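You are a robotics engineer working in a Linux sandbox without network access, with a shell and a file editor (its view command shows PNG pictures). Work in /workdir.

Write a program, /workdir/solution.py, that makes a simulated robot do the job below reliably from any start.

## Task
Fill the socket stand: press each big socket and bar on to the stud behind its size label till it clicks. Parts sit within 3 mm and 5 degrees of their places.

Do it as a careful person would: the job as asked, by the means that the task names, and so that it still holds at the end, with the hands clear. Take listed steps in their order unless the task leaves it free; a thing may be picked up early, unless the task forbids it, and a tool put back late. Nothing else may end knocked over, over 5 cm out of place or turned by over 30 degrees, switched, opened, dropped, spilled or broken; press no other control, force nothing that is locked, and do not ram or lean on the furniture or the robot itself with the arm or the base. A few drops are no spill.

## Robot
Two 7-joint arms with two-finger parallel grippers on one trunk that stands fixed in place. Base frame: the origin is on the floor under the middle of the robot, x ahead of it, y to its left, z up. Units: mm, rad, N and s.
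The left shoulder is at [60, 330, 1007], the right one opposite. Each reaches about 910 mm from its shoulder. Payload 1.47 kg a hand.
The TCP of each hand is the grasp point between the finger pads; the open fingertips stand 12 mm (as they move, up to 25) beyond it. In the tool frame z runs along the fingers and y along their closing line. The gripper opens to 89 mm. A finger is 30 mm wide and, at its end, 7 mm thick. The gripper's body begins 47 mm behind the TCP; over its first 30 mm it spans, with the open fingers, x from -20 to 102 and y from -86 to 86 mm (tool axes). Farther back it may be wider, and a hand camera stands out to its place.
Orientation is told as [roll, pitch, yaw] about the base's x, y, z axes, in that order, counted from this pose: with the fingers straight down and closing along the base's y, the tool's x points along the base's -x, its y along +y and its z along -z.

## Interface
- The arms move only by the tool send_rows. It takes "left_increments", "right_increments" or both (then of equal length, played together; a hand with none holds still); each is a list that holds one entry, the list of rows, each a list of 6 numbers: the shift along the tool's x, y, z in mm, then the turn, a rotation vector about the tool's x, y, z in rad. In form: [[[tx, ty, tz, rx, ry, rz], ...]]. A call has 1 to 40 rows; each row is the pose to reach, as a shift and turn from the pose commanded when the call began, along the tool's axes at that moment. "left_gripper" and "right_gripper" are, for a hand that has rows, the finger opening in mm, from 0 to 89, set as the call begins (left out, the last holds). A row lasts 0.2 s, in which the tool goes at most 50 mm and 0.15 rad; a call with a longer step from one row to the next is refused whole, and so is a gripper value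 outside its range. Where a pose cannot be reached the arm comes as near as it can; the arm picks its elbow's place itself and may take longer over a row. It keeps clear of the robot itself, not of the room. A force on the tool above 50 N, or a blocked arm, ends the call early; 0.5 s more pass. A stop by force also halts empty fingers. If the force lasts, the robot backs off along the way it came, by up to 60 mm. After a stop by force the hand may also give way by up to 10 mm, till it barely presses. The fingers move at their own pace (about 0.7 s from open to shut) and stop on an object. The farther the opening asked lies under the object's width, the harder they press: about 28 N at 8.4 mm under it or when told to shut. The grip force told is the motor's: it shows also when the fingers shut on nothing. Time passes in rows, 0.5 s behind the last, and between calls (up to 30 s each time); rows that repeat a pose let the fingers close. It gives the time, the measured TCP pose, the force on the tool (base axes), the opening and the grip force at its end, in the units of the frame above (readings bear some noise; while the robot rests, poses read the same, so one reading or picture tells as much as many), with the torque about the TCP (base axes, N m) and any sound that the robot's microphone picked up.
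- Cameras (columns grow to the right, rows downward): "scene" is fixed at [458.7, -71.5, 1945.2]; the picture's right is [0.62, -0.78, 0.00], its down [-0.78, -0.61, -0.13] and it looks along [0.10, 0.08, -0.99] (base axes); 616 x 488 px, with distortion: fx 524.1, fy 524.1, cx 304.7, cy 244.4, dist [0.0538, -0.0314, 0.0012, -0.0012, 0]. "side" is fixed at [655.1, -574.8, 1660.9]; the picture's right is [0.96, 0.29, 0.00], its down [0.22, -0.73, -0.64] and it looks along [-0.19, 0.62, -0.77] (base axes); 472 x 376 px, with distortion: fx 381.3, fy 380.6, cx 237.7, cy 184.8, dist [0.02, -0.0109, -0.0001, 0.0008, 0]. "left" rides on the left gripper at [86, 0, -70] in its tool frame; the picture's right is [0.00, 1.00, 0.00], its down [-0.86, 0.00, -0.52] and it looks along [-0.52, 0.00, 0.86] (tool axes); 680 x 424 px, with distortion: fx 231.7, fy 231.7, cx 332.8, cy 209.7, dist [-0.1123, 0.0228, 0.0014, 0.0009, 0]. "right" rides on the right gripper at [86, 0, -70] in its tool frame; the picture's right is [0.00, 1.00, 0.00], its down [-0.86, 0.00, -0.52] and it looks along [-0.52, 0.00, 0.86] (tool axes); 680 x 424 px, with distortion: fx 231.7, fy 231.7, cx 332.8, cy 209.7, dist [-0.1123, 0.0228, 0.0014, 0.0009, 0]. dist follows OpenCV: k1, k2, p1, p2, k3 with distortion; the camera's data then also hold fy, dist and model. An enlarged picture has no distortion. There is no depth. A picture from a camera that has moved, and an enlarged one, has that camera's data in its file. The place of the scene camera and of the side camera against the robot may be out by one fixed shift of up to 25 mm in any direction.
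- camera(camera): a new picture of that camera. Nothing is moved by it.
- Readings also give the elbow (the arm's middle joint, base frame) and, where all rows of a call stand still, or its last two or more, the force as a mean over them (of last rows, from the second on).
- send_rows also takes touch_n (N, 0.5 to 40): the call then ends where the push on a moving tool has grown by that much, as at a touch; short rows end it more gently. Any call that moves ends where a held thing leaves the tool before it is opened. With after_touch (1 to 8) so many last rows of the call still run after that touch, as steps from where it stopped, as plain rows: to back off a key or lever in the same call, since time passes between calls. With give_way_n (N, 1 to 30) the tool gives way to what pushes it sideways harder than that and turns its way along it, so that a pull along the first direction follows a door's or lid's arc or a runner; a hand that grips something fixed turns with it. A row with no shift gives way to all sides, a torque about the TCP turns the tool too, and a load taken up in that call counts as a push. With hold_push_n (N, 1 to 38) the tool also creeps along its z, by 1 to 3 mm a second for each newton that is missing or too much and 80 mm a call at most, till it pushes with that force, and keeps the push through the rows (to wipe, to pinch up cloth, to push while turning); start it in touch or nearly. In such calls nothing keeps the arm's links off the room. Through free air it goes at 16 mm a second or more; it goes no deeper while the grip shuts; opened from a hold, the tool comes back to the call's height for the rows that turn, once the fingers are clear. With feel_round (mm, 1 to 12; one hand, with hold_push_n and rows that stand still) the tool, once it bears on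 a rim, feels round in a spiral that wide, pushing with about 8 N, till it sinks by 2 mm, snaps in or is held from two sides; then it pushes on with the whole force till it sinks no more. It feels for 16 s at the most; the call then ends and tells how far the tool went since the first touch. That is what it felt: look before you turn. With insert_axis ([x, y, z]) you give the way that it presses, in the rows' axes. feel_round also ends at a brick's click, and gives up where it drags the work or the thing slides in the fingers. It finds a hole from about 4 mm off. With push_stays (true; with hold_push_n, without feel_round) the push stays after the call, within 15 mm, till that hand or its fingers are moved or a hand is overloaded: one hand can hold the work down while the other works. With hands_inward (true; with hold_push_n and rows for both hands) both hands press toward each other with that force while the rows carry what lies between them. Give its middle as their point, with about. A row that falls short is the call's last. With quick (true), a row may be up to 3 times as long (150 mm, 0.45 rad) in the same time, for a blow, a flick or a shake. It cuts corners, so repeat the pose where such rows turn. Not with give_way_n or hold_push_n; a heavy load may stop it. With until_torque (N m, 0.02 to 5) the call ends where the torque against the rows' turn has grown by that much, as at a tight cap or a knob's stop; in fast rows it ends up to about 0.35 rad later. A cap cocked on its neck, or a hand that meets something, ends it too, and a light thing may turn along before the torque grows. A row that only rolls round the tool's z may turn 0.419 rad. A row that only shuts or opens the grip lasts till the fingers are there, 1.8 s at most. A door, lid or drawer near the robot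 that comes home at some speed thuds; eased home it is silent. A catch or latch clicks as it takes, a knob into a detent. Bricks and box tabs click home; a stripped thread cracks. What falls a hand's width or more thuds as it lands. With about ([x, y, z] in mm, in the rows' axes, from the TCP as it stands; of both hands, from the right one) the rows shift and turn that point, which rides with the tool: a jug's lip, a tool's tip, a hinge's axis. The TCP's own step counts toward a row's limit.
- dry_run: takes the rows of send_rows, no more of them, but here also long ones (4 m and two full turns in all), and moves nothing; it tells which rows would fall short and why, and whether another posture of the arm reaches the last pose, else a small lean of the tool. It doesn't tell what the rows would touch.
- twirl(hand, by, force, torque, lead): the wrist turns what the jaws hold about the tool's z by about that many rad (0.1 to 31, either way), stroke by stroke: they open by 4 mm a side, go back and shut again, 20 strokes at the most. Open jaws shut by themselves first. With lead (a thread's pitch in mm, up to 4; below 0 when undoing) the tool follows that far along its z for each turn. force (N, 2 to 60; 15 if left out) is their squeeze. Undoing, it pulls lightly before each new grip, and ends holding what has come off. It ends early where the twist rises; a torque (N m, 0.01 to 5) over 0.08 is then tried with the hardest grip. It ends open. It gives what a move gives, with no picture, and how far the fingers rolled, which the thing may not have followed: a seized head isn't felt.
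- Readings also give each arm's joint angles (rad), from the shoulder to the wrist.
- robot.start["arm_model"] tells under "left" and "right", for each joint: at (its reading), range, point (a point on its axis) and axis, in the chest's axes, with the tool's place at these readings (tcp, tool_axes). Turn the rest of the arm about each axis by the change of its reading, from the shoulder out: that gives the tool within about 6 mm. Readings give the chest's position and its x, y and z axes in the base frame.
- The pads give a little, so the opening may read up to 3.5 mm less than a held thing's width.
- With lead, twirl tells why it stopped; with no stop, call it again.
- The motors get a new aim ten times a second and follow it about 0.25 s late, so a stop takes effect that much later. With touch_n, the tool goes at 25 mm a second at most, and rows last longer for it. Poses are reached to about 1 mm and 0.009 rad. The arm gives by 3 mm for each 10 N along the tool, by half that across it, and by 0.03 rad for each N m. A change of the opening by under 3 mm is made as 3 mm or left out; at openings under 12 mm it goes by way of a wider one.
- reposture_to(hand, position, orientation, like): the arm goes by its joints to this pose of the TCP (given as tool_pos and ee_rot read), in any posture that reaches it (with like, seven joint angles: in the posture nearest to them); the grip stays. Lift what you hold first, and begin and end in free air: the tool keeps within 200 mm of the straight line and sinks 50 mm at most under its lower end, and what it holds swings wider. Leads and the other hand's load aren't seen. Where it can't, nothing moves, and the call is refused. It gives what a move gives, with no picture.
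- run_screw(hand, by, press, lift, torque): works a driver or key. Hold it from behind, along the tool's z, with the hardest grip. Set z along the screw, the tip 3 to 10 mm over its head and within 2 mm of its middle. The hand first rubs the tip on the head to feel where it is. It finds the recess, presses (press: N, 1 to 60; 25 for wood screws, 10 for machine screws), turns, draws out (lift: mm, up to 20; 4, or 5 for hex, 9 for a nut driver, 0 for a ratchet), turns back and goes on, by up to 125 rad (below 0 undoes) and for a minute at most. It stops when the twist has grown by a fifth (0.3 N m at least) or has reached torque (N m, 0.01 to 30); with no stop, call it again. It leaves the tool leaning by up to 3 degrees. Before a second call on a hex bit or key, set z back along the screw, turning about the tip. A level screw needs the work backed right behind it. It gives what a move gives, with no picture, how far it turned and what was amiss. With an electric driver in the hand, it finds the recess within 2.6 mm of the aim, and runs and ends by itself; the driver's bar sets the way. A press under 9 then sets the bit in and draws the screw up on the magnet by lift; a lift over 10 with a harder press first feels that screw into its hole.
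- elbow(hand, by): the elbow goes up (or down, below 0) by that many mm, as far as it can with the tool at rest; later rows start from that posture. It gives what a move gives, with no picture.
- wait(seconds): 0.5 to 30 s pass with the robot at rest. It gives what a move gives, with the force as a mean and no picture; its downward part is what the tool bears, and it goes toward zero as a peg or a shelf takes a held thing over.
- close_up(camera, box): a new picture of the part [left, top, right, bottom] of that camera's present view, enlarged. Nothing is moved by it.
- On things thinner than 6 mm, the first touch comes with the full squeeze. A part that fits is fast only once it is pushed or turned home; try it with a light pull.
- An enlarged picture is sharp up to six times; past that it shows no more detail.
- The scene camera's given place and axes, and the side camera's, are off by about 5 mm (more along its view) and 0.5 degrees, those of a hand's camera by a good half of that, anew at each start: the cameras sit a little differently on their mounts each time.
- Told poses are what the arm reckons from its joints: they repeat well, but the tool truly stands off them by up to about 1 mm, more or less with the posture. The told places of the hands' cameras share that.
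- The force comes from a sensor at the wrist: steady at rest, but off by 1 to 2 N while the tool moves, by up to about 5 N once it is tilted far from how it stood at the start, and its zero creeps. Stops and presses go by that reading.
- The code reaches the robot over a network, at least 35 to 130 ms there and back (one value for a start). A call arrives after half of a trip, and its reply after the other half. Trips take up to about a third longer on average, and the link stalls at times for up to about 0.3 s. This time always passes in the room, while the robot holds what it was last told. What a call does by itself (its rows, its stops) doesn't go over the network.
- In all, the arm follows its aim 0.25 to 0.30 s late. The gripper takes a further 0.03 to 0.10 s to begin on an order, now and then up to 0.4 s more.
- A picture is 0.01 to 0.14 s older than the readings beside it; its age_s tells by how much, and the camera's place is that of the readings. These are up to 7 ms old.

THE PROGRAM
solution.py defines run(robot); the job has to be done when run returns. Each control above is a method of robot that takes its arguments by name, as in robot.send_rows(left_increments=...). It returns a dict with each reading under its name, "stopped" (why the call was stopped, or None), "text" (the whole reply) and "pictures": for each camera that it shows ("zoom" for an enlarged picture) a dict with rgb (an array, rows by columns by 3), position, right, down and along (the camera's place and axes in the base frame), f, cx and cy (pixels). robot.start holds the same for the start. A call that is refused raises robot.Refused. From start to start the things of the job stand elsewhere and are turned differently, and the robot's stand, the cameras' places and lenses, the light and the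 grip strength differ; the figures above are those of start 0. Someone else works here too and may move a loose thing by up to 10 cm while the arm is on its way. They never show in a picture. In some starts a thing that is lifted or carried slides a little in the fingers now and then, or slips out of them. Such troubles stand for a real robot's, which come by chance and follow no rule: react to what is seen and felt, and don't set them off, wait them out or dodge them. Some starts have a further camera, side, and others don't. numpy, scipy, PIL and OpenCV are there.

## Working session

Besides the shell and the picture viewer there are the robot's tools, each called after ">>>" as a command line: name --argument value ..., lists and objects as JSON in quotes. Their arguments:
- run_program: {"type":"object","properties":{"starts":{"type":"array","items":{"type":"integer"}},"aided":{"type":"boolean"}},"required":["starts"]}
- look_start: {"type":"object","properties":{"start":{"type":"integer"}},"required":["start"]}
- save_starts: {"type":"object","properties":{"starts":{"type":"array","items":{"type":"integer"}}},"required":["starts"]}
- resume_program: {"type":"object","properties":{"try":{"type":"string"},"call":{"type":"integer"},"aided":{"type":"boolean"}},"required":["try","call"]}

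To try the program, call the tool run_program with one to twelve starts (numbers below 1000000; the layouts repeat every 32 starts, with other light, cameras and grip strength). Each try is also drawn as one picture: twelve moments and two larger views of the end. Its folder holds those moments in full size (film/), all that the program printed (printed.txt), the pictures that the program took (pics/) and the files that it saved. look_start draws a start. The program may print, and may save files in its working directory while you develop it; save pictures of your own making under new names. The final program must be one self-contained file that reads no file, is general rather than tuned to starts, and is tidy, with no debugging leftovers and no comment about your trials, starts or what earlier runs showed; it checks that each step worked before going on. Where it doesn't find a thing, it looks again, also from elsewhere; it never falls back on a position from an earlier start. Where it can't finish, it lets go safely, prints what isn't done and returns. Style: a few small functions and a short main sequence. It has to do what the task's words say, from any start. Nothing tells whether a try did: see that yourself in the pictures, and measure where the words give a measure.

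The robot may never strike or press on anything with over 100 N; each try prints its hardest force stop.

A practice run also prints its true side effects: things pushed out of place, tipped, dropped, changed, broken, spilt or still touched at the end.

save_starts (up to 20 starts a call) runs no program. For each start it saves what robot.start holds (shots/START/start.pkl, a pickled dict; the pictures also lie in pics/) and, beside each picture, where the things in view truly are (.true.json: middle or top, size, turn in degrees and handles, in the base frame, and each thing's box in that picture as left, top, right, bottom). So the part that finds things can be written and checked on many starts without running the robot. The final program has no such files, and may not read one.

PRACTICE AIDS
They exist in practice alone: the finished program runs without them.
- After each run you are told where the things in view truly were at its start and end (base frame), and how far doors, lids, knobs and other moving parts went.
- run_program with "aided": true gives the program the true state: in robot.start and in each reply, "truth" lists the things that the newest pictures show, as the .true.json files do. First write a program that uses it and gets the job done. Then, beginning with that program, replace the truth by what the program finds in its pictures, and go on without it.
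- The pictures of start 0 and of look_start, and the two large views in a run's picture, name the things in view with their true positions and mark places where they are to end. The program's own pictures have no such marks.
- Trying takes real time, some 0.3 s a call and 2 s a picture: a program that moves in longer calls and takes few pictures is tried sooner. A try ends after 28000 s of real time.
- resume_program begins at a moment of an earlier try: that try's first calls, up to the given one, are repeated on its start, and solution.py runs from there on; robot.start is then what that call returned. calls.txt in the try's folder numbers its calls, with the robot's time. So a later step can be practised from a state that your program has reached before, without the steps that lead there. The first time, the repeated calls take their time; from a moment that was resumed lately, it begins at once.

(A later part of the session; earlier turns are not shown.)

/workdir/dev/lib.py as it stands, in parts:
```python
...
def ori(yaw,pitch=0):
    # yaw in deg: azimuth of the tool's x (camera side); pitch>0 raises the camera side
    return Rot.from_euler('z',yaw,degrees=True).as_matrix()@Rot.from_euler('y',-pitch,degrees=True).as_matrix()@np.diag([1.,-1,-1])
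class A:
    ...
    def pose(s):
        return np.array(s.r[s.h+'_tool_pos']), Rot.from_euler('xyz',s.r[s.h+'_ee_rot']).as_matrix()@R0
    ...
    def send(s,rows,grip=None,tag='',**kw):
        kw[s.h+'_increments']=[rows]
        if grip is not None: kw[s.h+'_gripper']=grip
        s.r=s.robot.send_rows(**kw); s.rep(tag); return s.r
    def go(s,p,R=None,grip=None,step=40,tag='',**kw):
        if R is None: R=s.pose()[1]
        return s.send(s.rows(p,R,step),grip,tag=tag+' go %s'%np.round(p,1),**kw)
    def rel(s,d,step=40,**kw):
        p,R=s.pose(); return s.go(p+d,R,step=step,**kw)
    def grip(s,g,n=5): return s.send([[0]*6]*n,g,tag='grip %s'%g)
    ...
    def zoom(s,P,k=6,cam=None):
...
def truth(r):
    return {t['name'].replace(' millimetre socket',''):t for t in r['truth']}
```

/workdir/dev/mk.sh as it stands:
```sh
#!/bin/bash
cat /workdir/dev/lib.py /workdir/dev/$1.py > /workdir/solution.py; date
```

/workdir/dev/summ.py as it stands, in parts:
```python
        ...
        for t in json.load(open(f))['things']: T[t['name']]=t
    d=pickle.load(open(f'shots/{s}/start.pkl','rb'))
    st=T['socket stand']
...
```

```bash
cd /workdir; cat > dev/mont.py <<'E'
import sys,cv2,numpy as np,glob,os
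# mont.py out cols w h files...
out,cols,w,h=sys.argv[1],int(sys.argv[2]),int(sys.argv[3]),int(sys.argv[4])
ims=[]
for f in sys.argv[5:]:
    im=cv2.imread(f); k=min(w/im.shape[1],h/im.shape[0]); im=cv2.resize(im,None,fx=k,fy=k,interpolation=cv2.INTER_AREA if k<1 else cv2.INTER_CUBIC)[:h,:w]
    c=np.zeros((h,w,3),np.uint8); c[:im.shape[0],:im.shape[1]]=im
    cv2.putText(c,os.path.basename(f)[:-4],(3,14),0,.5,(0,255,255),1); ims.append(c)
while len(ims)%cols: ims.append(np.zeros((h,w,3),np.uint8))
cv2.imwrite(out,np.vstack([np.hstack(ims[i:i+cols]) for i in range(0,len(ims),cols)]))
E
cd runs/005_start0/pics; python3 /workdir/dev/mont.py /workdir/tmp/a.png 3 600 374 008_zoom.png 010_zoom.png 012_zoom.png 015_zoom.png 017_zoom.png 019_zoom.png 021_zoom.png 024_zoom.png 038_zoom.png 041_zoom.png 043_zoom.png 045_zoom.png 047_zoom.png 050_zoom.png 052_zoom.png;  python3 /workdir/dev/mont.py /workdir/tmp/b.png 2 680 424 026_zoom.png 027_left.png 029_zoom.png 032_zoom.png
```

```text
(no output)
```

View /workdir/tmp/a.png

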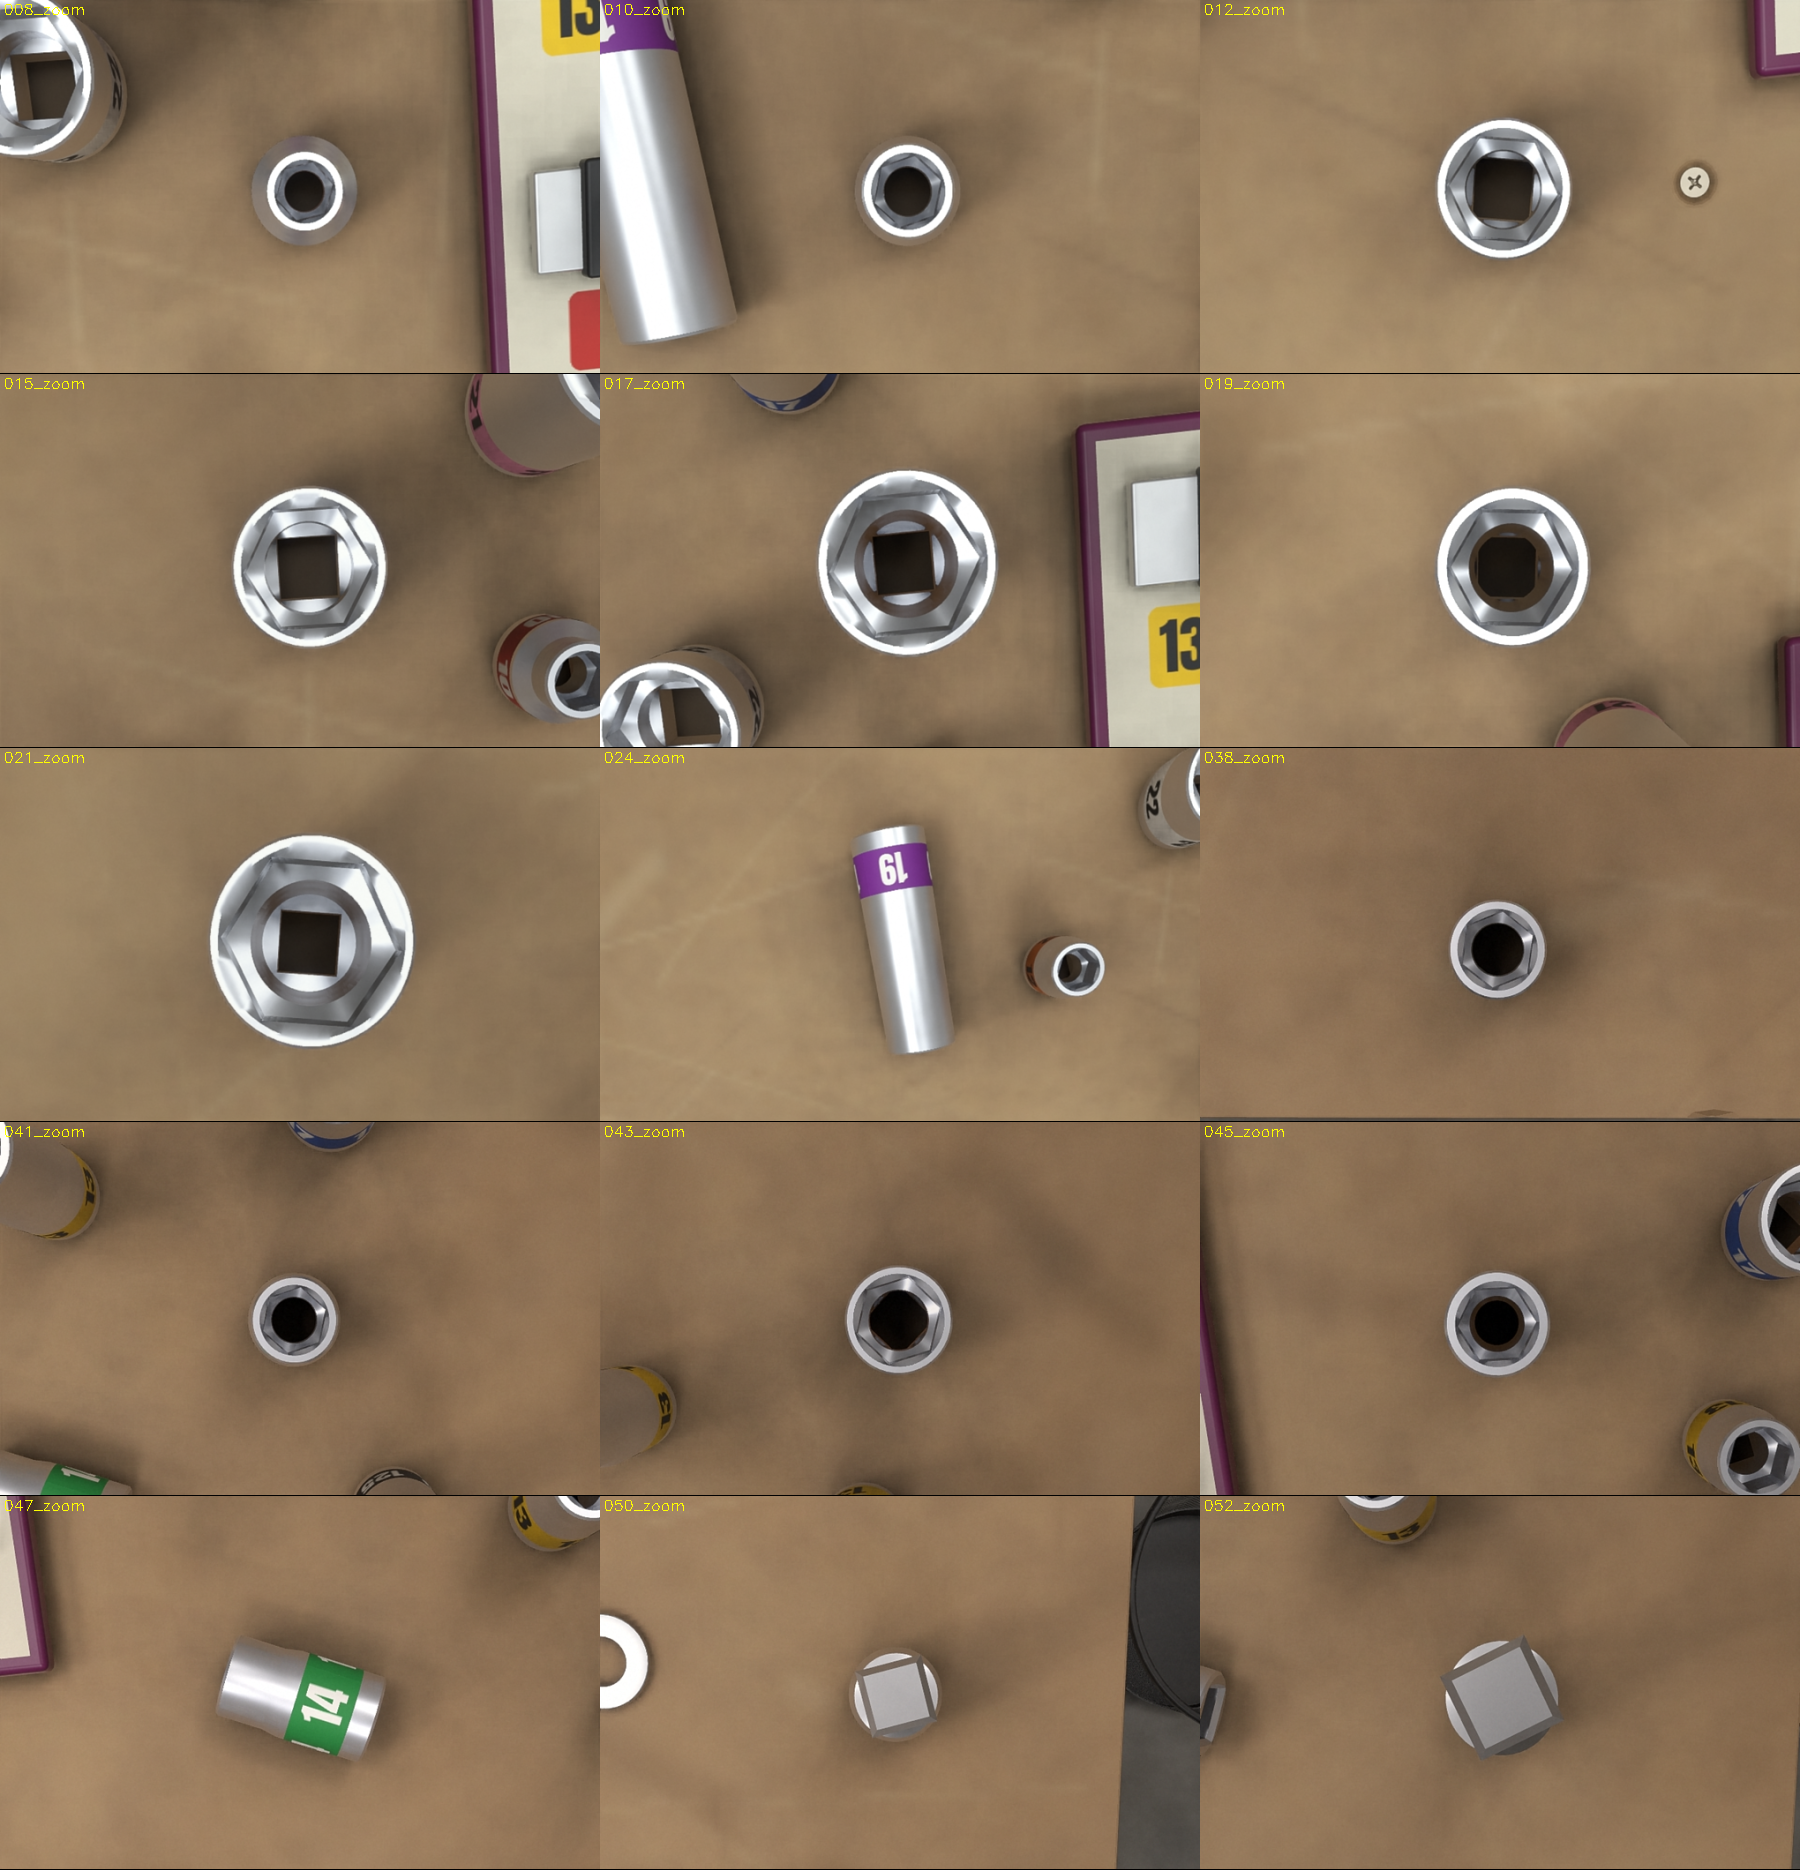

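View /workdir/tmp/b.png

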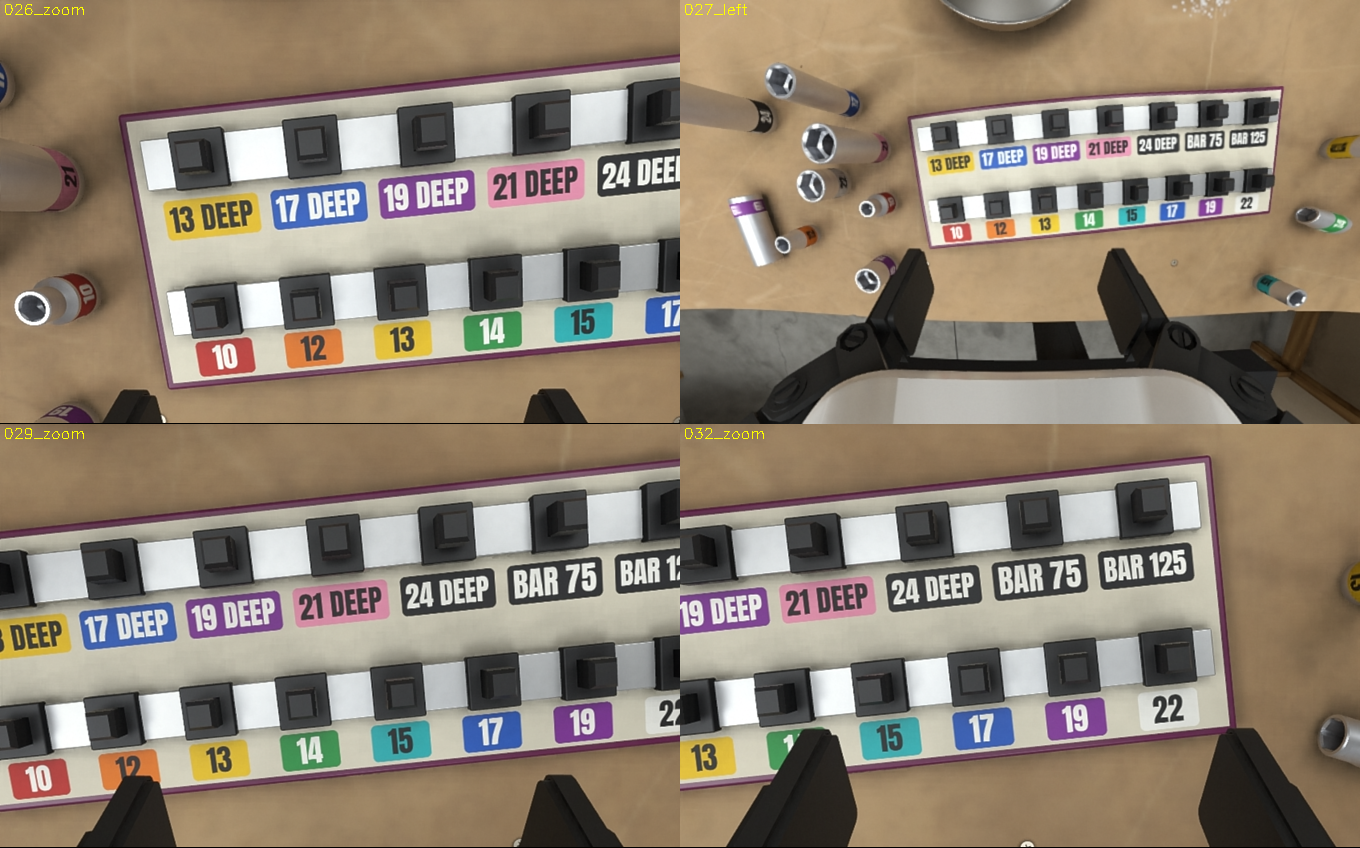

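```bash
cd /workdir; cat > dev/vis.py <<'E'
import json,cv2,numpy as np
np.set_printoptions(precision=2,suppress=True,linewidth=200)
def load(path):
    p=json.load(open(path+'.json')); p={k:(np.array(v,float) if isinstance(v,list) else v) for k,v in p.items()}
    p['rgb']=cv2.imread(path+'.png')[:,:,::-1].copy(); return p
def proj(p,P):
    c=(np.asarray(P,float)-p['position'])@np.array([p['right'],p['down'],p['along']]).T
    x,y=c[...,0]/c[...,2],c[...,1]/c[...,2]
    if 'dist' in p:
        k1,k2,p1,p2,_=p['dist']; r=x*x+y*y; g=1+k1*r+k2*r*r
        x,y=x*g+2*p1*x*y+p2*(r+2*x*x),y*g+p1*(r+2*y*y)+2*p2*x*y
    return np.stack([x*p['f']+p['cx'],y*p.get('fy',p['f'])+p['cy']],-1)
def samp(p,P,im=None):
    u=proj(p,P).astype(np.float32)
    return cv2.remap(p['rgb'] if im is None else im,u[...,0],u[...,1],cv2.INTER_LINEAR)
def grid(c,yaw,z,a,b,s):
    # image right = +u (yaw direction), up = +v
    u,v=np.meshgrid(np.arange(-a,a+1e-6,s),np.arange(b,-b-1e-6,-s)); t=np.radians(yaw)
    return np.stack([c[0]+u*np.cos(t)-v*np.sin(t),c[1]+u*np.sin(t)+v*np.cos(t),u*0+z],-1)
E
cat > tmp/s.py <<'E'
import sys; sys.path.insert(0,'dev')
from vis import *
P=[load('runs/005_start0/pics/%s_zoom'%n) for n in ('026','029','032')]
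for p in P: print({k:v for k,v in p.items() if k!='rgb'})
def ncc(a,b): a=a-a.mean();b=b-b.mean(); return (a*b).sum()/np.sqrt((a*a).sum()*(b*b).sum())
G=lambda z:grid((626,72),-84,z,200,75,.25)
ims=[samp(p,G(908)) for p in P]
cv2.imwrite('tmp/a.png',np.vstack(ims)[:,:,::-1])
for z in np.arange(903,915,1.):
    g=grid((626,72),-84,z,200,75,.25)
    a,b,c=[samp(p,g).astype(float) for p in P]
    print(z,ncc(a[250:330,500:900],b[250:330,500:900]),ncc(b[250:330,750:1200],c[250:330,750:1200]))
E
python3 tmp/s.py
```

```text
{'position': array([ 627.6,  163.4, 1127.7]), 'right': array([ 0., -1., -0.]), 'down': array([-0.98, -0.  ,  0.2 ]), 'along': array([-0.2 ,  0.  , -0.98]), 'f': 464.1, 'cx': 336.9, 'cy': 310.6, 'age_s': 0.096}
{'position': array([ 624.7,   73.7, 1130.1]), 'right': array([ 0., -1.,  0.]), 'down': array([-0.99, -0.  ,  0.11]), 'along': array([-0.11, -0.  , -0.99]), 'f': 468.2, 'cx': 341.6, 'cy': 271.7, 'age_s': 0.103}
{'position': array([ 625. ,  -17.2, 1129.9]), 'right': array([ 0., -1.,  0.]), 'down': array([-1.  , -0.  ,  0.02]), 'along': array([-0.02, -0.  , -1.  ]), 'f': 472.2, 'cx': 341.5, 'cy': 224.3, 'age_s': 0.083}
903.0 0.8108320167545021 0.9191658499614828
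904.0 0.8308963753584837 0.9220788528974602
905.0 0.8533954325762357 0.9236577649213475
906.0 0.8776204596374072 0.9249694075721414
907.0 0.9001433780617458 0.9276281307304594
908.0 0.9147968232685885 0.9326276667170057
909.0 0.9188931217555674 0.9367800705675621
910.0 0.9144461420892609 0.930969012377764
911.0 0.9046908020799442 0.9058773388645212
912.0 0.8911310961346061 0.866495180172345
913.0 0.8754449334827138 0.8240331398321323
914.0 0.8585877114280567 0.7818650042024697
```

View /workdir/tmp/a.png

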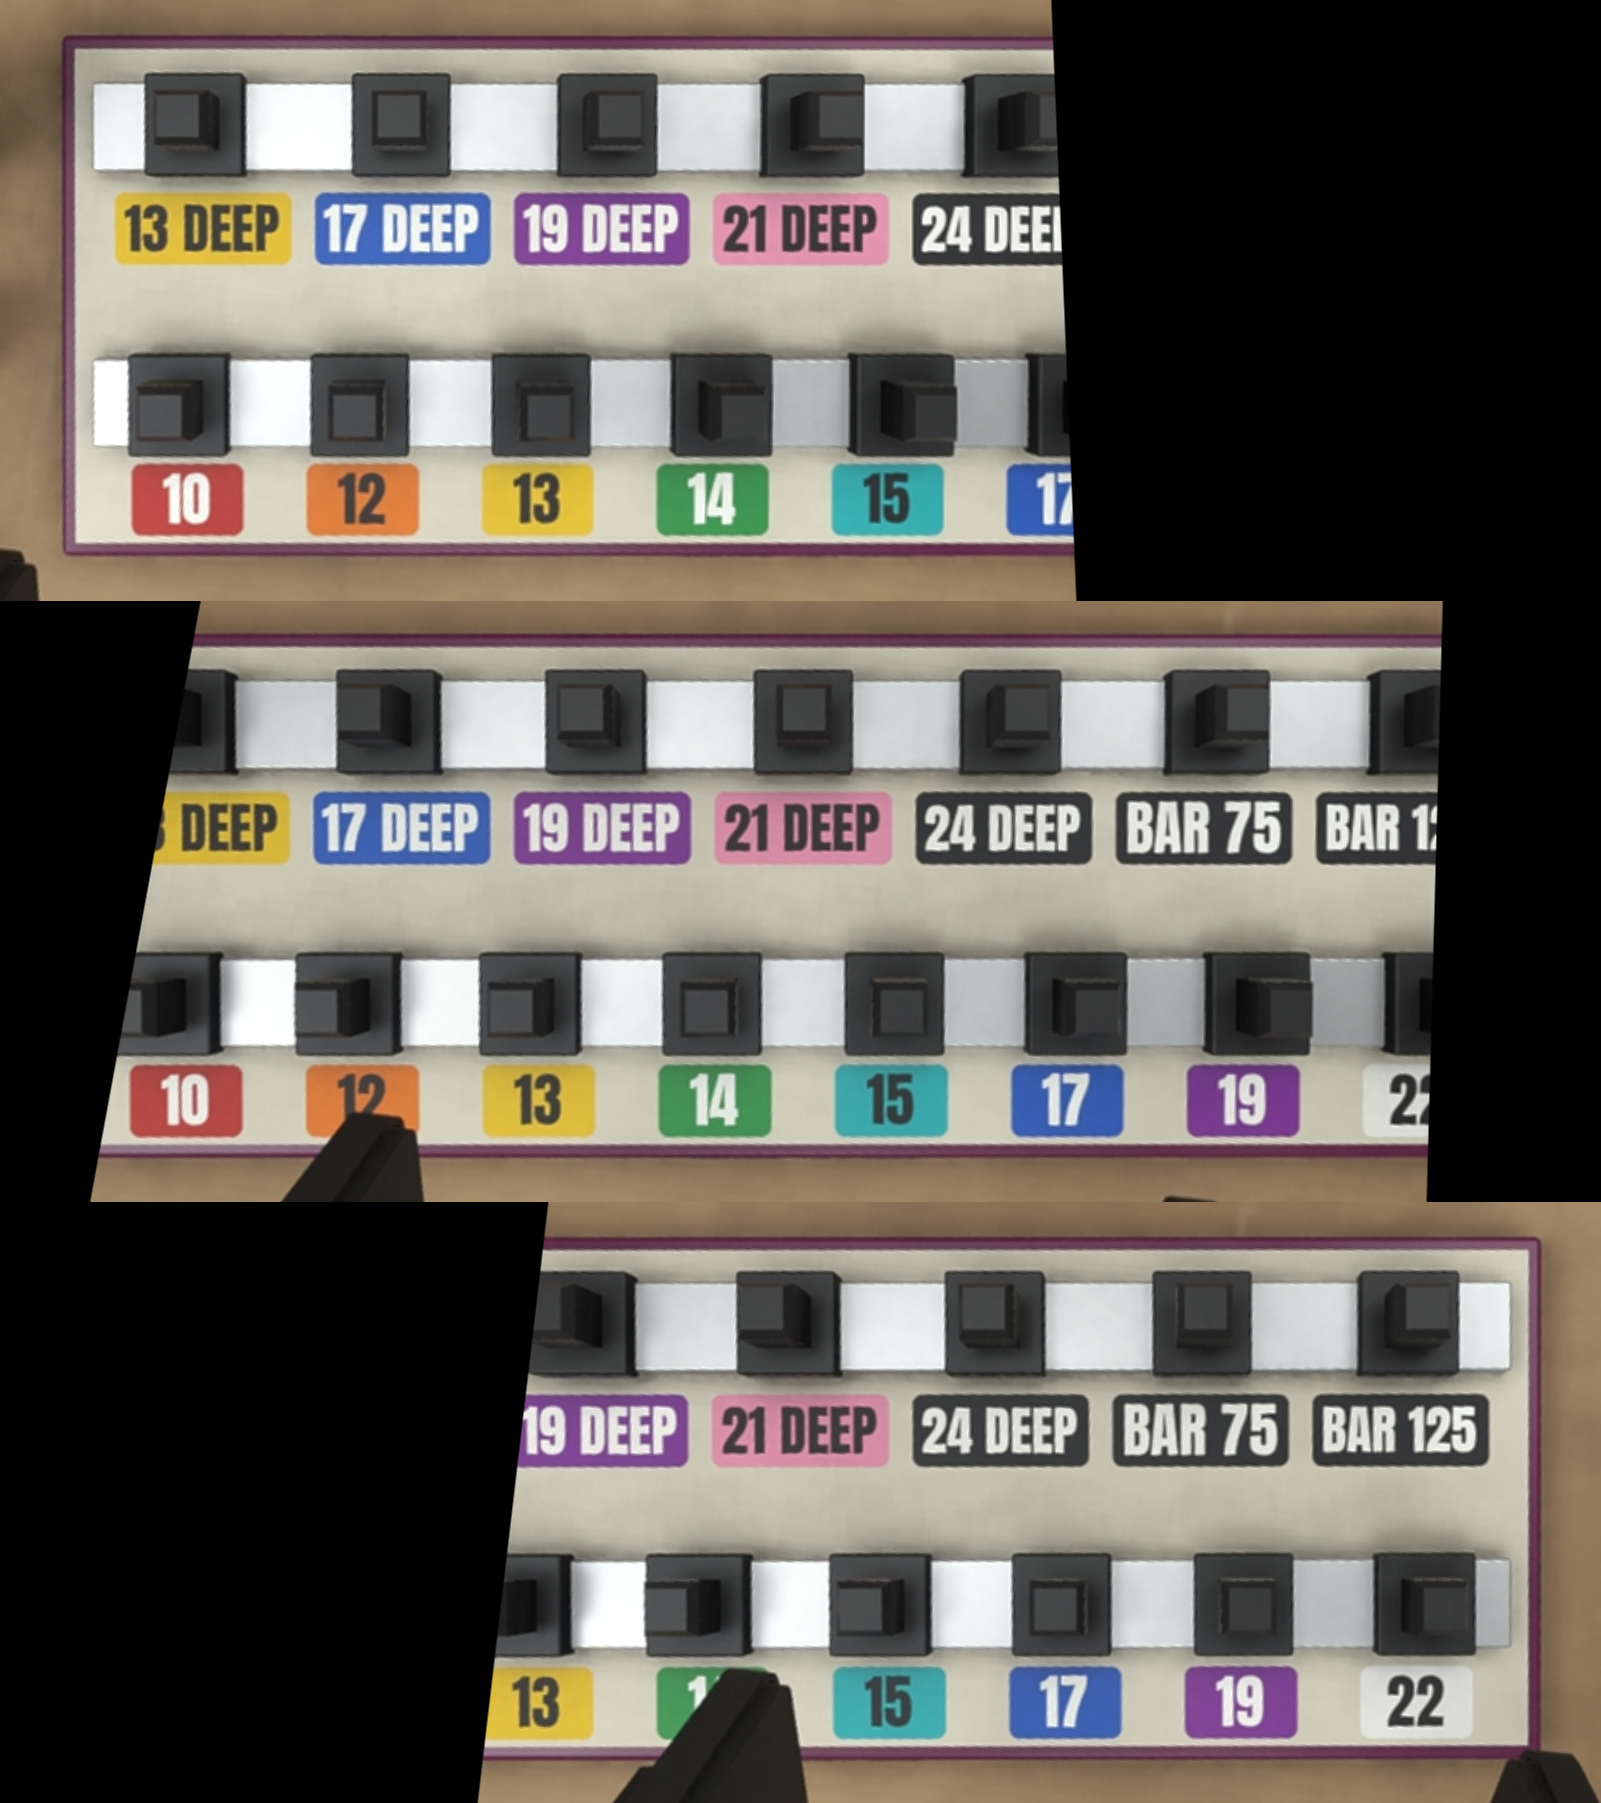

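```bash
cd /workdir; cat > tmp/s.py <<'E'
import sys; sys.path.insert(0,'dev')
from vis import *
import pickle
ims=[]
for s in range(32):
    d=pickle.load(open(f'shots/{s}/start.pkl','rb')); p=d['pictures']['scene']
    t=json.load(open(f'shots/{s}/pics/000_scene.true.json'))['things'][0]
    im=samp(p,grid(t['centre'],t['yaw'],910,215,95,1.)); cv2.putText(im,str(s),(3,14),0,.5,(255,255,0),1); ims.append(im)
    print(s,p['position'],p['along'],p['f'],p['rgb'].shape, d['pictures']['left']['f'],d['pictures']['right']['f'],d['pictures']['left']['rgb'].shape)
cv2.imwrite('tmp/a.png',np.vstack([np.hstack(ims[i:i+4]) for i in range(0,32,4)])[:,:,::-1])
E
python3 tmp/s.py
```

```text
0 [ 458.7  -71.5 1945.2] [ 0.1   0.08 -0.99] 524.1 (488, 616, 3) 231.7 231.7 (424, 680, 3)
1 [ 462.9   86.1 1931.2] [ 0.01  0.07 -1.  ] 416.8 (488, 616, 3) 231.7 231.7 (424, 680, 3)
2 [ 807.6  242.8 1960.2] [-0.33 -0.07 -0.94] 490.7 (488, 616, 3) 231.7 231.7 (424, 680, 3)
3 [ 814.7   11.2 1894.6] [-0.35 -0.01 -0.94] 561.0 (488, 616, 3) 231.7 231.7 (424, 680, 3)
4 [ 842.5  143.8 1946.4] [-0.32  0.01 -0.95] 497.7 (488, 616, 3) 231.7 231.7 (424, 680, 3)
5 [ 795.9  219.4 1920.2] [-0.25 -0.24 -0.94] 456.0 (488, 616, 3) 231.7 231.7 (424, 680, 3)
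6 [ 546.2  362.5 1911.3] [ 0.02 -0.18 -0.98] 456.8 (488, 616, 3) 231.7 231.7 (424, 680, 3)
7 [ 694.5  223.8 1935.9] [-0.2  -0.13 -0.97] 518.6 (488, 616, 3) 231.7 231.7 (424, 680, 3)
8 [ 602.7 -222.8 1905.7] [-0.1   0.23 -0.97] 504.7 (488, 616, 3) 231.7 231.7 (424, 680, 3)
9 [ 598.2  -47.9 1943.3] [-0.03  0.1  -0.99] 486.6 (488, 616, 3) 231.7 231.7 (424, 680, 3)
10 [ 324.8 -263.8 1865.7] [ 0.23  0.28 -0.93] 524.1 (488, 616, 3) 231.7 231.7 (424, 680, 3)
11 [ 701.   -41.8 1938.9] [-0.16  0.06 -0.99] 617.5 (488, 616, 3) 231.7 231.7 (424, 680, 3)
12 [ 858.4  126.1 1885.5] [-0.34 -0.1  -0.94] 552.4 (488, 616, 3) 231.7 231.7 (424, 680, 3)
13 [ 569.9  148.9 1934. ] [-0.05 -0.03 -1.  ] 565.5 (488, 616, 3) 231.7 231.7 (424, 680, 3)
14 [ 672.5  175.9 2000.3] [-0.22 -0.11 -0.97] 519.7 (488, 616, 3) 231.7 231.7 (424, 680, 3)
15 [ 526.1 -173.7 1910.2] [-0.07  0.15 -0.99] 504.9 (488, 616, 3) 231.7 231.7 (424, 680, 3)
16 [ 562.1 -158.1 1939.7] [-0.06  0.13 -0.99] 497.9 (488, 616, 3) 231.7 231.7 (424, 680, 3)
17 [ 424.9  179.6 1966.3] [ 0.16 -0.07 -0.98] 651.6 (488, 616, 3) 231.7 231.7 (424, 680, 3)
18 [ 645.   249.7 1899.1] [-0.11 -0.27 -0.96] 420.7 (488, 616, 3) 231.7 231.7 (424, 680, 3)
19 [ 515.8   -7.3 1954.3] [-0.11  0.03 -0.99] 482.3 (488, 616, 3) 231.7 231.7 (424, 680, 3)
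20 [ 474.  -117.6 1917.7] [ 0.12  0.15 -0.98] 549.1 (488, 616, 3) 231.7 231.7 (424, 680, 3)
21 [ 938.4  103.  2250.5] [-0.36 -0.07 -0.93] 651.6 (488, 616, 3) 231.7 231.7 (424, 680, 3)
22 [ 635.9  -15.6 1937.4] [-0.15 -0.03 -0.99] 607.8 (488, 616, 3) 231.7 231.7 (424, 680, 3)
23 [ 787.2  -44.4 1888.8] [-0.32  0.07 -0.95] 626.4 (488, 616, 3) 231.7 231.7 (424, 680, 3)
24 [ 514.2   62.7 1991.9] [-0.05 -0.   -1.  ] 477.3 (488, 616, 3) 231.7 231.7 (424, 680, 3)
25 [ 647.9   71.  1924.8] [-0.2  -0.02 -0.98] 618.9 (488, 616, 3) 231.7 231.7 (424, 680, 3)
26 [ 771.7  -26.4 1881.1] [-0.23  0.09 -0.97] 602.7 (488, 616, 3) 231.7 231.7 (424, 680, 3)
27 [ 870.5  110.1 1907.3] [-0.36  0.03 -0.93] 607.8 (488, 616, 3) 231.7 231.7 (424, 680, 3)
28 [ 575.3  176.7 1962. ] [-0.06 -0.21 -0.98] 458.0 (488, 616, 3) 231.7 231.7 (424, 680, 3)
29 [ 604.6   -3.5 1891.1] [-0.16  0.02 -0.99] 598.2 (488, 616, 3) 231.7 231.7 (424, 680, 3)
30 [ 418.7  320.7 1899.2] [ 0.13 -0.29 -0.95] 479.9 (488, 616, 3) 231.7 231.7 (424, 680, 3)
31 [ 681.    10.8 1888.2] [-0.11  0.16 -0.98] 568.7 (488, 616, 3) 231.7 231.7 (424, 680, 3)
```

View /workdir/tmp/a.png

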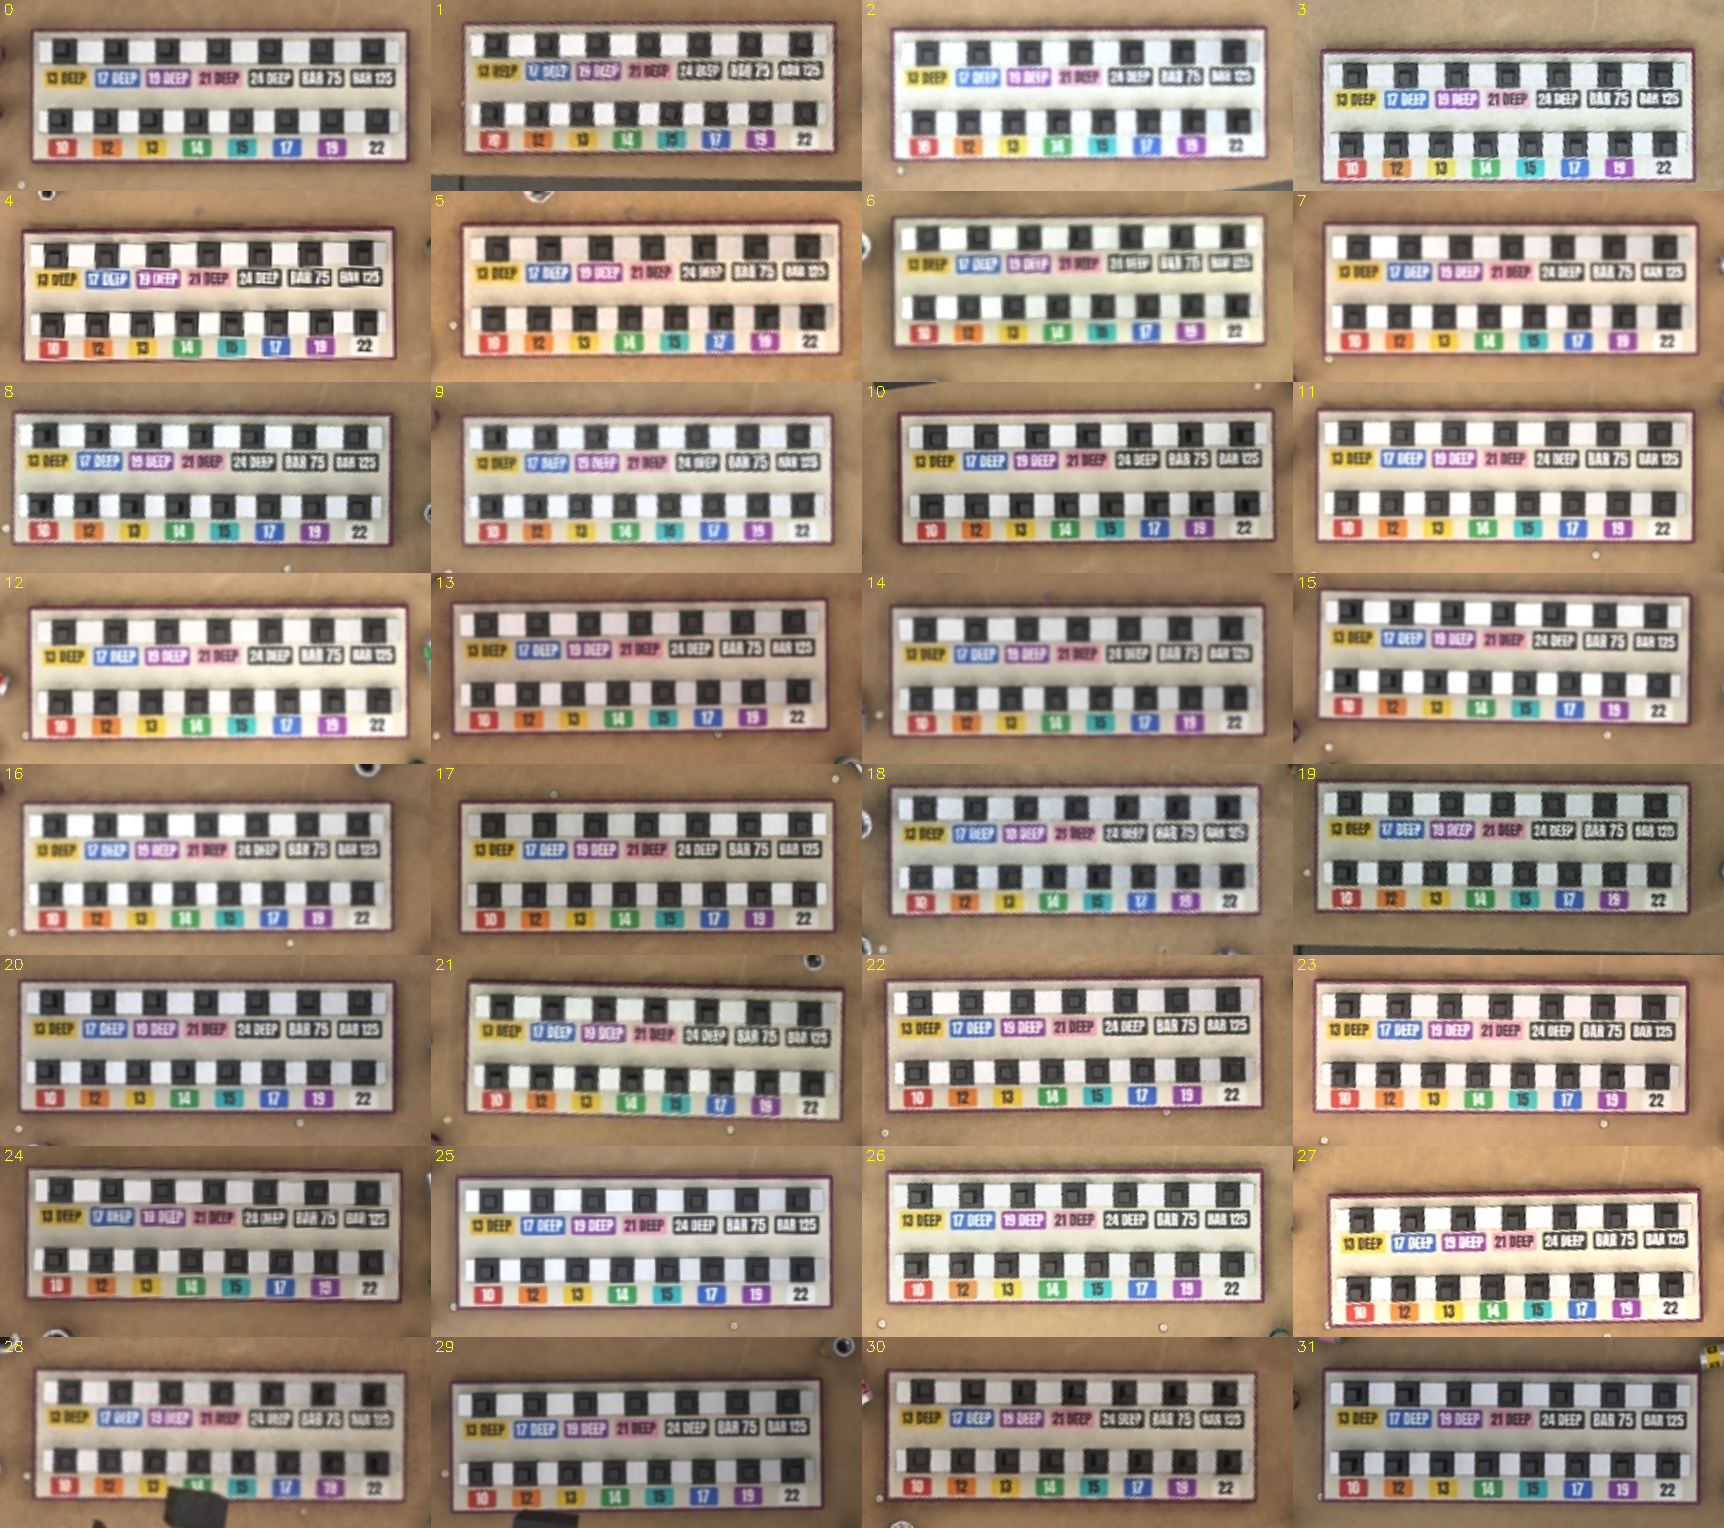

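```bash
cd /workdir; cat >> dev/lib.py <<'E'
def szoom(robot,P,k,cam='scene'):
    pic=robot.start['pictures'][cam]; h,w=pic['rgb'].shape[:2]
    c=np.array([pic['right'],pic['down'],pic['along']])@(np.array(P)-pic['position'])
    u=c[:2]/c[2]*pic['f']+[pic['cx'],pic['cy']]
    box=[max(0,u[0]-w/2/k),max(0,u[1]-h/2/k),min(w,u[0]+w/2/k),min(h,u[1]+h/2/k)]
    return robot.close_up(camera=cam,box=[int(round(b)) for b in box])
def stud(T,row,k):
    s=T['socket stand']; t=np.radians(s['yaw']); u,v=(-154+44*k,-25.5) if row==0 else (-150+50*k,41)
    return np.array(s['centre'][:2])+[u*np.cos(t)-v*np.sin(t),u*np.sin(t)+v*np.cos(t)]
E
cat > dev/e2.py <<'E'
def run(robot):
    T=truth(robot.start)
    L,Rr=A(robot,'left'),A(robot,'right')
    L.go([450,200,1150],ori(270)); L.go([450,200,1150],ori(0))
    L.go([505,170,980],ori(0))
    for g in (89,60,45,30,15):
        L.grip(g); L.go([505,170,935]); L.go([505,170,905],step=2,touch_n=3,tag='touch'); L.go([505,170,945])
    L.go([600,200,1150],ori(0))
    L.go([680,200,1150],ori(0,90))
    for g in (89,45,25):
        L.grip(g); szoom(robot,[600,200,1150],3); robot.camera(camera='left')
    L.go([680,200,1150],ori(0,90)@Rot.from_euler('z',90,degrees=True).as_matrix())
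    szoom(robot,[600,200,1150],3); szoom(robot,[450,200,1150],1.5); szoom(robot,[450,200,1150],1.5,'side')
    L.go([680,200,1150],ori(0,90))
    L.go([600,200,1150],ori(0))
    c=T['short nineteen']['centre']; 
    L.go([c[0],c[1],1000],ori(0),grip=45); L.go([c[0],c[1],1000],ori(0)); robot.camera(camera='left')
    L.go([c[0],c[1],941],ori(0),step=10,touch_n=5); L.grip(0); robot.camera(camera='left')
    L.go([c[0],c[1],1020],ori(0),step=20); robot.camera(camera='left'); L.zoom(L.pose()[0]-[0,0,20],3.5)
    s=stud(T,0,6); R=ori(-84+95)
    L.go([*s,1020],R); L.go([*s,980],R); L.go([*s,980],R); z=robot.camera(camera='left'); print(truth(z)['short nineteen']); L.zoom(L.pose()[0]-[0,0,30],3)
    for i in range(8):
        L.rel([0,0,-3],step=1,touch_n=10); 
    z=L.zoom(L.pose()[0]-[0,0,30],3); print(truth(z)['short nineteen'])
    L.send([[0]*6]*10,hold_push_n=25,tag='push')
    z=L.zoom(L.pose()[0]-[0,0,30],3); print(truth(z)['short nineteen'])
    L.grip(45); L.rel([0,0,50]); z=robot.camera(camera='left'); print(truth(z)['short nineteen'])
E
dev/mk.sh e2
```

```text
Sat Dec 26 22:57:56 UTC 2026
```

>>> run_program --starts '[0]' --aided true

```text
start 0: the program ran to its end; ended at 91 s after 68 calls; force stops 0; side effects: none; picture: runs/006_start0/film.png
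truly, at the start (base frame, mm): socket stand middle [626.0, 72.0, 916.0], turned -84.0 degrees; short ten millimetre socket middle [589.0, 294.0, 919.0], turned -76.0 degrees; short twelve millimetre socket middle [553.0, 392.0, 919.0], turned -72.0 degrees; short thirteen millimetre socket middle [621.0, -245.0, 919.0], turned -71.0 degrees; short fourteen millimetre socket middle [574.0, -182.0, 911.0], turned 74.0 degrees; short fifteen millimetre socket middle [493.0, -142.0, 919.0], turned -128.0 degrees; short seventeen millimetre socket middle [675.0, -254.0, 919.0], turned -133.0 degrees; short nineteen millimetre socket middle [518.0, 304.0, 919.0], turned -95.0 degrees; short twenty-two millimetre socket middle [611.0, 349.0, 919.0], turned -86.0 degrees; deep thirteen millimetre socket middle [652.0, -185.0, 938.0], turned -87.0 degrees; deep seventeen millimetre socket middle [688.0, 326.0, 938.0], turned -91.0 degrees; deep nineteen millimetre socket middle [561.0, 450.0, 913.0], turned -49.0 degrees; deep twenty-one millimetre socket middle [644.0, 300.0, 938.0], turned -84.0 degrees; deep twenty-four millimetre socket middle [681.0, 430.0, 938.0], turned -94.0 degrees; short half-inch bar middle [762.0, -290.0, 937.0], turned -75.0 degrees; long half-inch bar middle [572.0, -272.0, 962.0], turned -64.0 degrees
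truly, at the end (base frame, mm): socket stand middle [626.0, 72.0, 916.0], turned -84.0 degrees; short ten millimetre socket middle [589.0, 294.0, 919.0], turned -76.0 degrees; short twelve millimetre socket middle [553.0, 392.0, 919.0], turned -72.0 degrees; short thirteen millimetre socket middle [621.0, -245.0, 919.0], turned -71.0 degrees; short fourteen millimetre socket middle [574.0, -182.0, 911.0], turned 74.0 degrees; short fifteen millimetre socket middle [493.0, -142.0, 919.0], turned -128.0 degrees; short seventeen millimetre socket middle [675.0, -254.0, 919.0], turned -133.0 degrees; short nineteen millimetre socket middle [612.0, -40.0, 939.0], turned -84.0 degrees; short twenty-two millimetre socket middle [611.0, 349.0, 919.0], turned -86.0 degrees; deep thirteen millimetre socket middle [652.0, -185.0, 938.0], turned -87.0 degrees; deep seventeen millimetre socket middle [688.0, 326.0, 938.0], turned -91.0 degrees; deep nineteen millimetre socket middle [561.0, 450.0, 913.0], turned -49.0 degrees; deep twenty-one millimetre socket middle [644.0, 300.0, 938.0], turned -84.0 degrees; deep twenty-four millimetre socket middle [681.0, 430.0, 938.0], turned -94.0 degrees; short half-inch bar middle [762.0, -290.0, 937.0], turned -75.0 degrees; long half-inch bar middle [572.0, -272.0, 962.0], turned -64.0 degrees
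0.09, -0.02, 0.0] gap 26.4 27.5 q [0.565, 0.75, 0.049, 0.935, -0.037, 1.452, 0.805] None []
 go [611.8 -39.5 973.3] left t 75.9 [612.3, -39.8, 973.8] [0.002, 0.003, -2.943] F [0.1, 0.4, -0.6] T [-0.05, 0.0, 0.02] gap 26.4 28.1 q [0.565, 0.749, 0.049, 0.946, -0.037, 1.443, 0.805] None []
 go [612.3 -39.8 970.8] left t 77.3 [611.9, -40.2, 971.0] [0.002, 0.003, -2.943] F [-0.3, 0.0, 0.5] T [-0.14, 0.03, 0.0] gap 26.4 28.1 q [0.565, 0.749, 0.051, 0.955, -0.035, 1.435, 0.805] None []
 go [611.9 -40.2 968. ] left t 78.7 [611.8, -40.1, 969.5] [0.002, 0.005, -2.943] F [-0.2, 0.4, 2.9] T [-0.13, 0.05, 0.0] gap 26.4 27.3 q [0.565, 0.747, 0.049, 0.962, -0.037, 1.429, 0.806] None []
 go [611.8 -40.1 966.5] left t 79.9 [611.5, -40.1, 967.0] [0.002, 0.005, -2.943] F [-0.8, 0.4, 3.8] T [-0.08, 0.02, 0.0] gap 26.4 28.1 q [0.565, 0.745, 0.049, 0.972, -0.037, 1.421, 0.806] None []
 go [611.5 -40.1 964. ] left t 81.2 [611.8, -40.4, 966.3] [0.004, 0.005, -2.943] F [-2.1, 1.2, 6.8] T [-0.03, 0.07, 0.0] gap 26.4 27.7 q [0.565, 0.744, 0.049, 0.979, -0.037, 1.414, 0.806] None []
 go [611.8 -40.4 963.3] left t 82.6 [611.6, -40.4, 965.6] [0.004, 0.007, -2.943] F [-2.9, 2.0, 9.2] T [-0.04, 0.09, -0.01] gap 26.4 27.8 q [0.565, 0.742, 0.049, 0.984, -0.037, 1.41, 0.806] None []
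 go [611.6 -40.4 962.6] left t 83.8 [611.6, -40.4, 963.7] [0.004, 0.007, -2.943] F [-2.0, 1.3, 7.2] T [-0.07, -0.03, 0.0] gap 26.4 27.6 q [0.565, 0.74, 0.049, 0.991, -0.037, 1.401, 0.806] None []
{'name': 'short nineteen millimetre socket', 'centre': [612.0, -40.0, 939.0], 'size': [26.0, 26.0, 38.0], 'yaw': -83.0, 'tilt': 1, 'foot_top_z': [920.0, 958.0]}
push left t 86.5 [612.4, -40.1, 957.1] [0.01, 0.014, -2.948] F [-6.1, 4.0, 24.9] T [0.11, 0.18, 0.05] gap 26.4 27.5 q [0.562, 0.731, 0.051, 1.03, -0.037, 1.367, 0.801] None []
{'name': 'short nineteen millimetre socket', 'centre': [612.0, -40.0, 939.0], 'size': [26.0, 26.0, 38.0], 'yaw': -84.0, 'tilt': 0, 'foot_top_z': [920.0, 958.0]}
grip 45 left t 89.8 [612.3, -40.0, 957.1] [0.009, 0.014, -2.946] F [0.2, 0.6, 0.2] T [-0.09, 0.03, 0.0] gap 44.5 0.1 q [0.564, 0.728, 0.051, 1.031, -0.038, 1.367, 0.803] None []
 go [ 612.3  -40.  1007.1] left t 91.0 [612.8, -40.3, 987.8] [-0.002, 0.0, -2.946] F [-0.1, 0.5, 0.3] T [-0.08, -0.02, 0.0] gap 44.5 0.1 q [0.567, 0.778, 0.049, 0.857, -0.035, 1.508, 0.799] None []
{'name': 'short nineteen millimetre socket', 'centre': [612.0, -40.0, 939.0], 'size': [26.0, 26.0, 38.0], 'yaw': -84.0, 'tilt': 0, 'foot_top_z': [920.0, 958.0]}
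```

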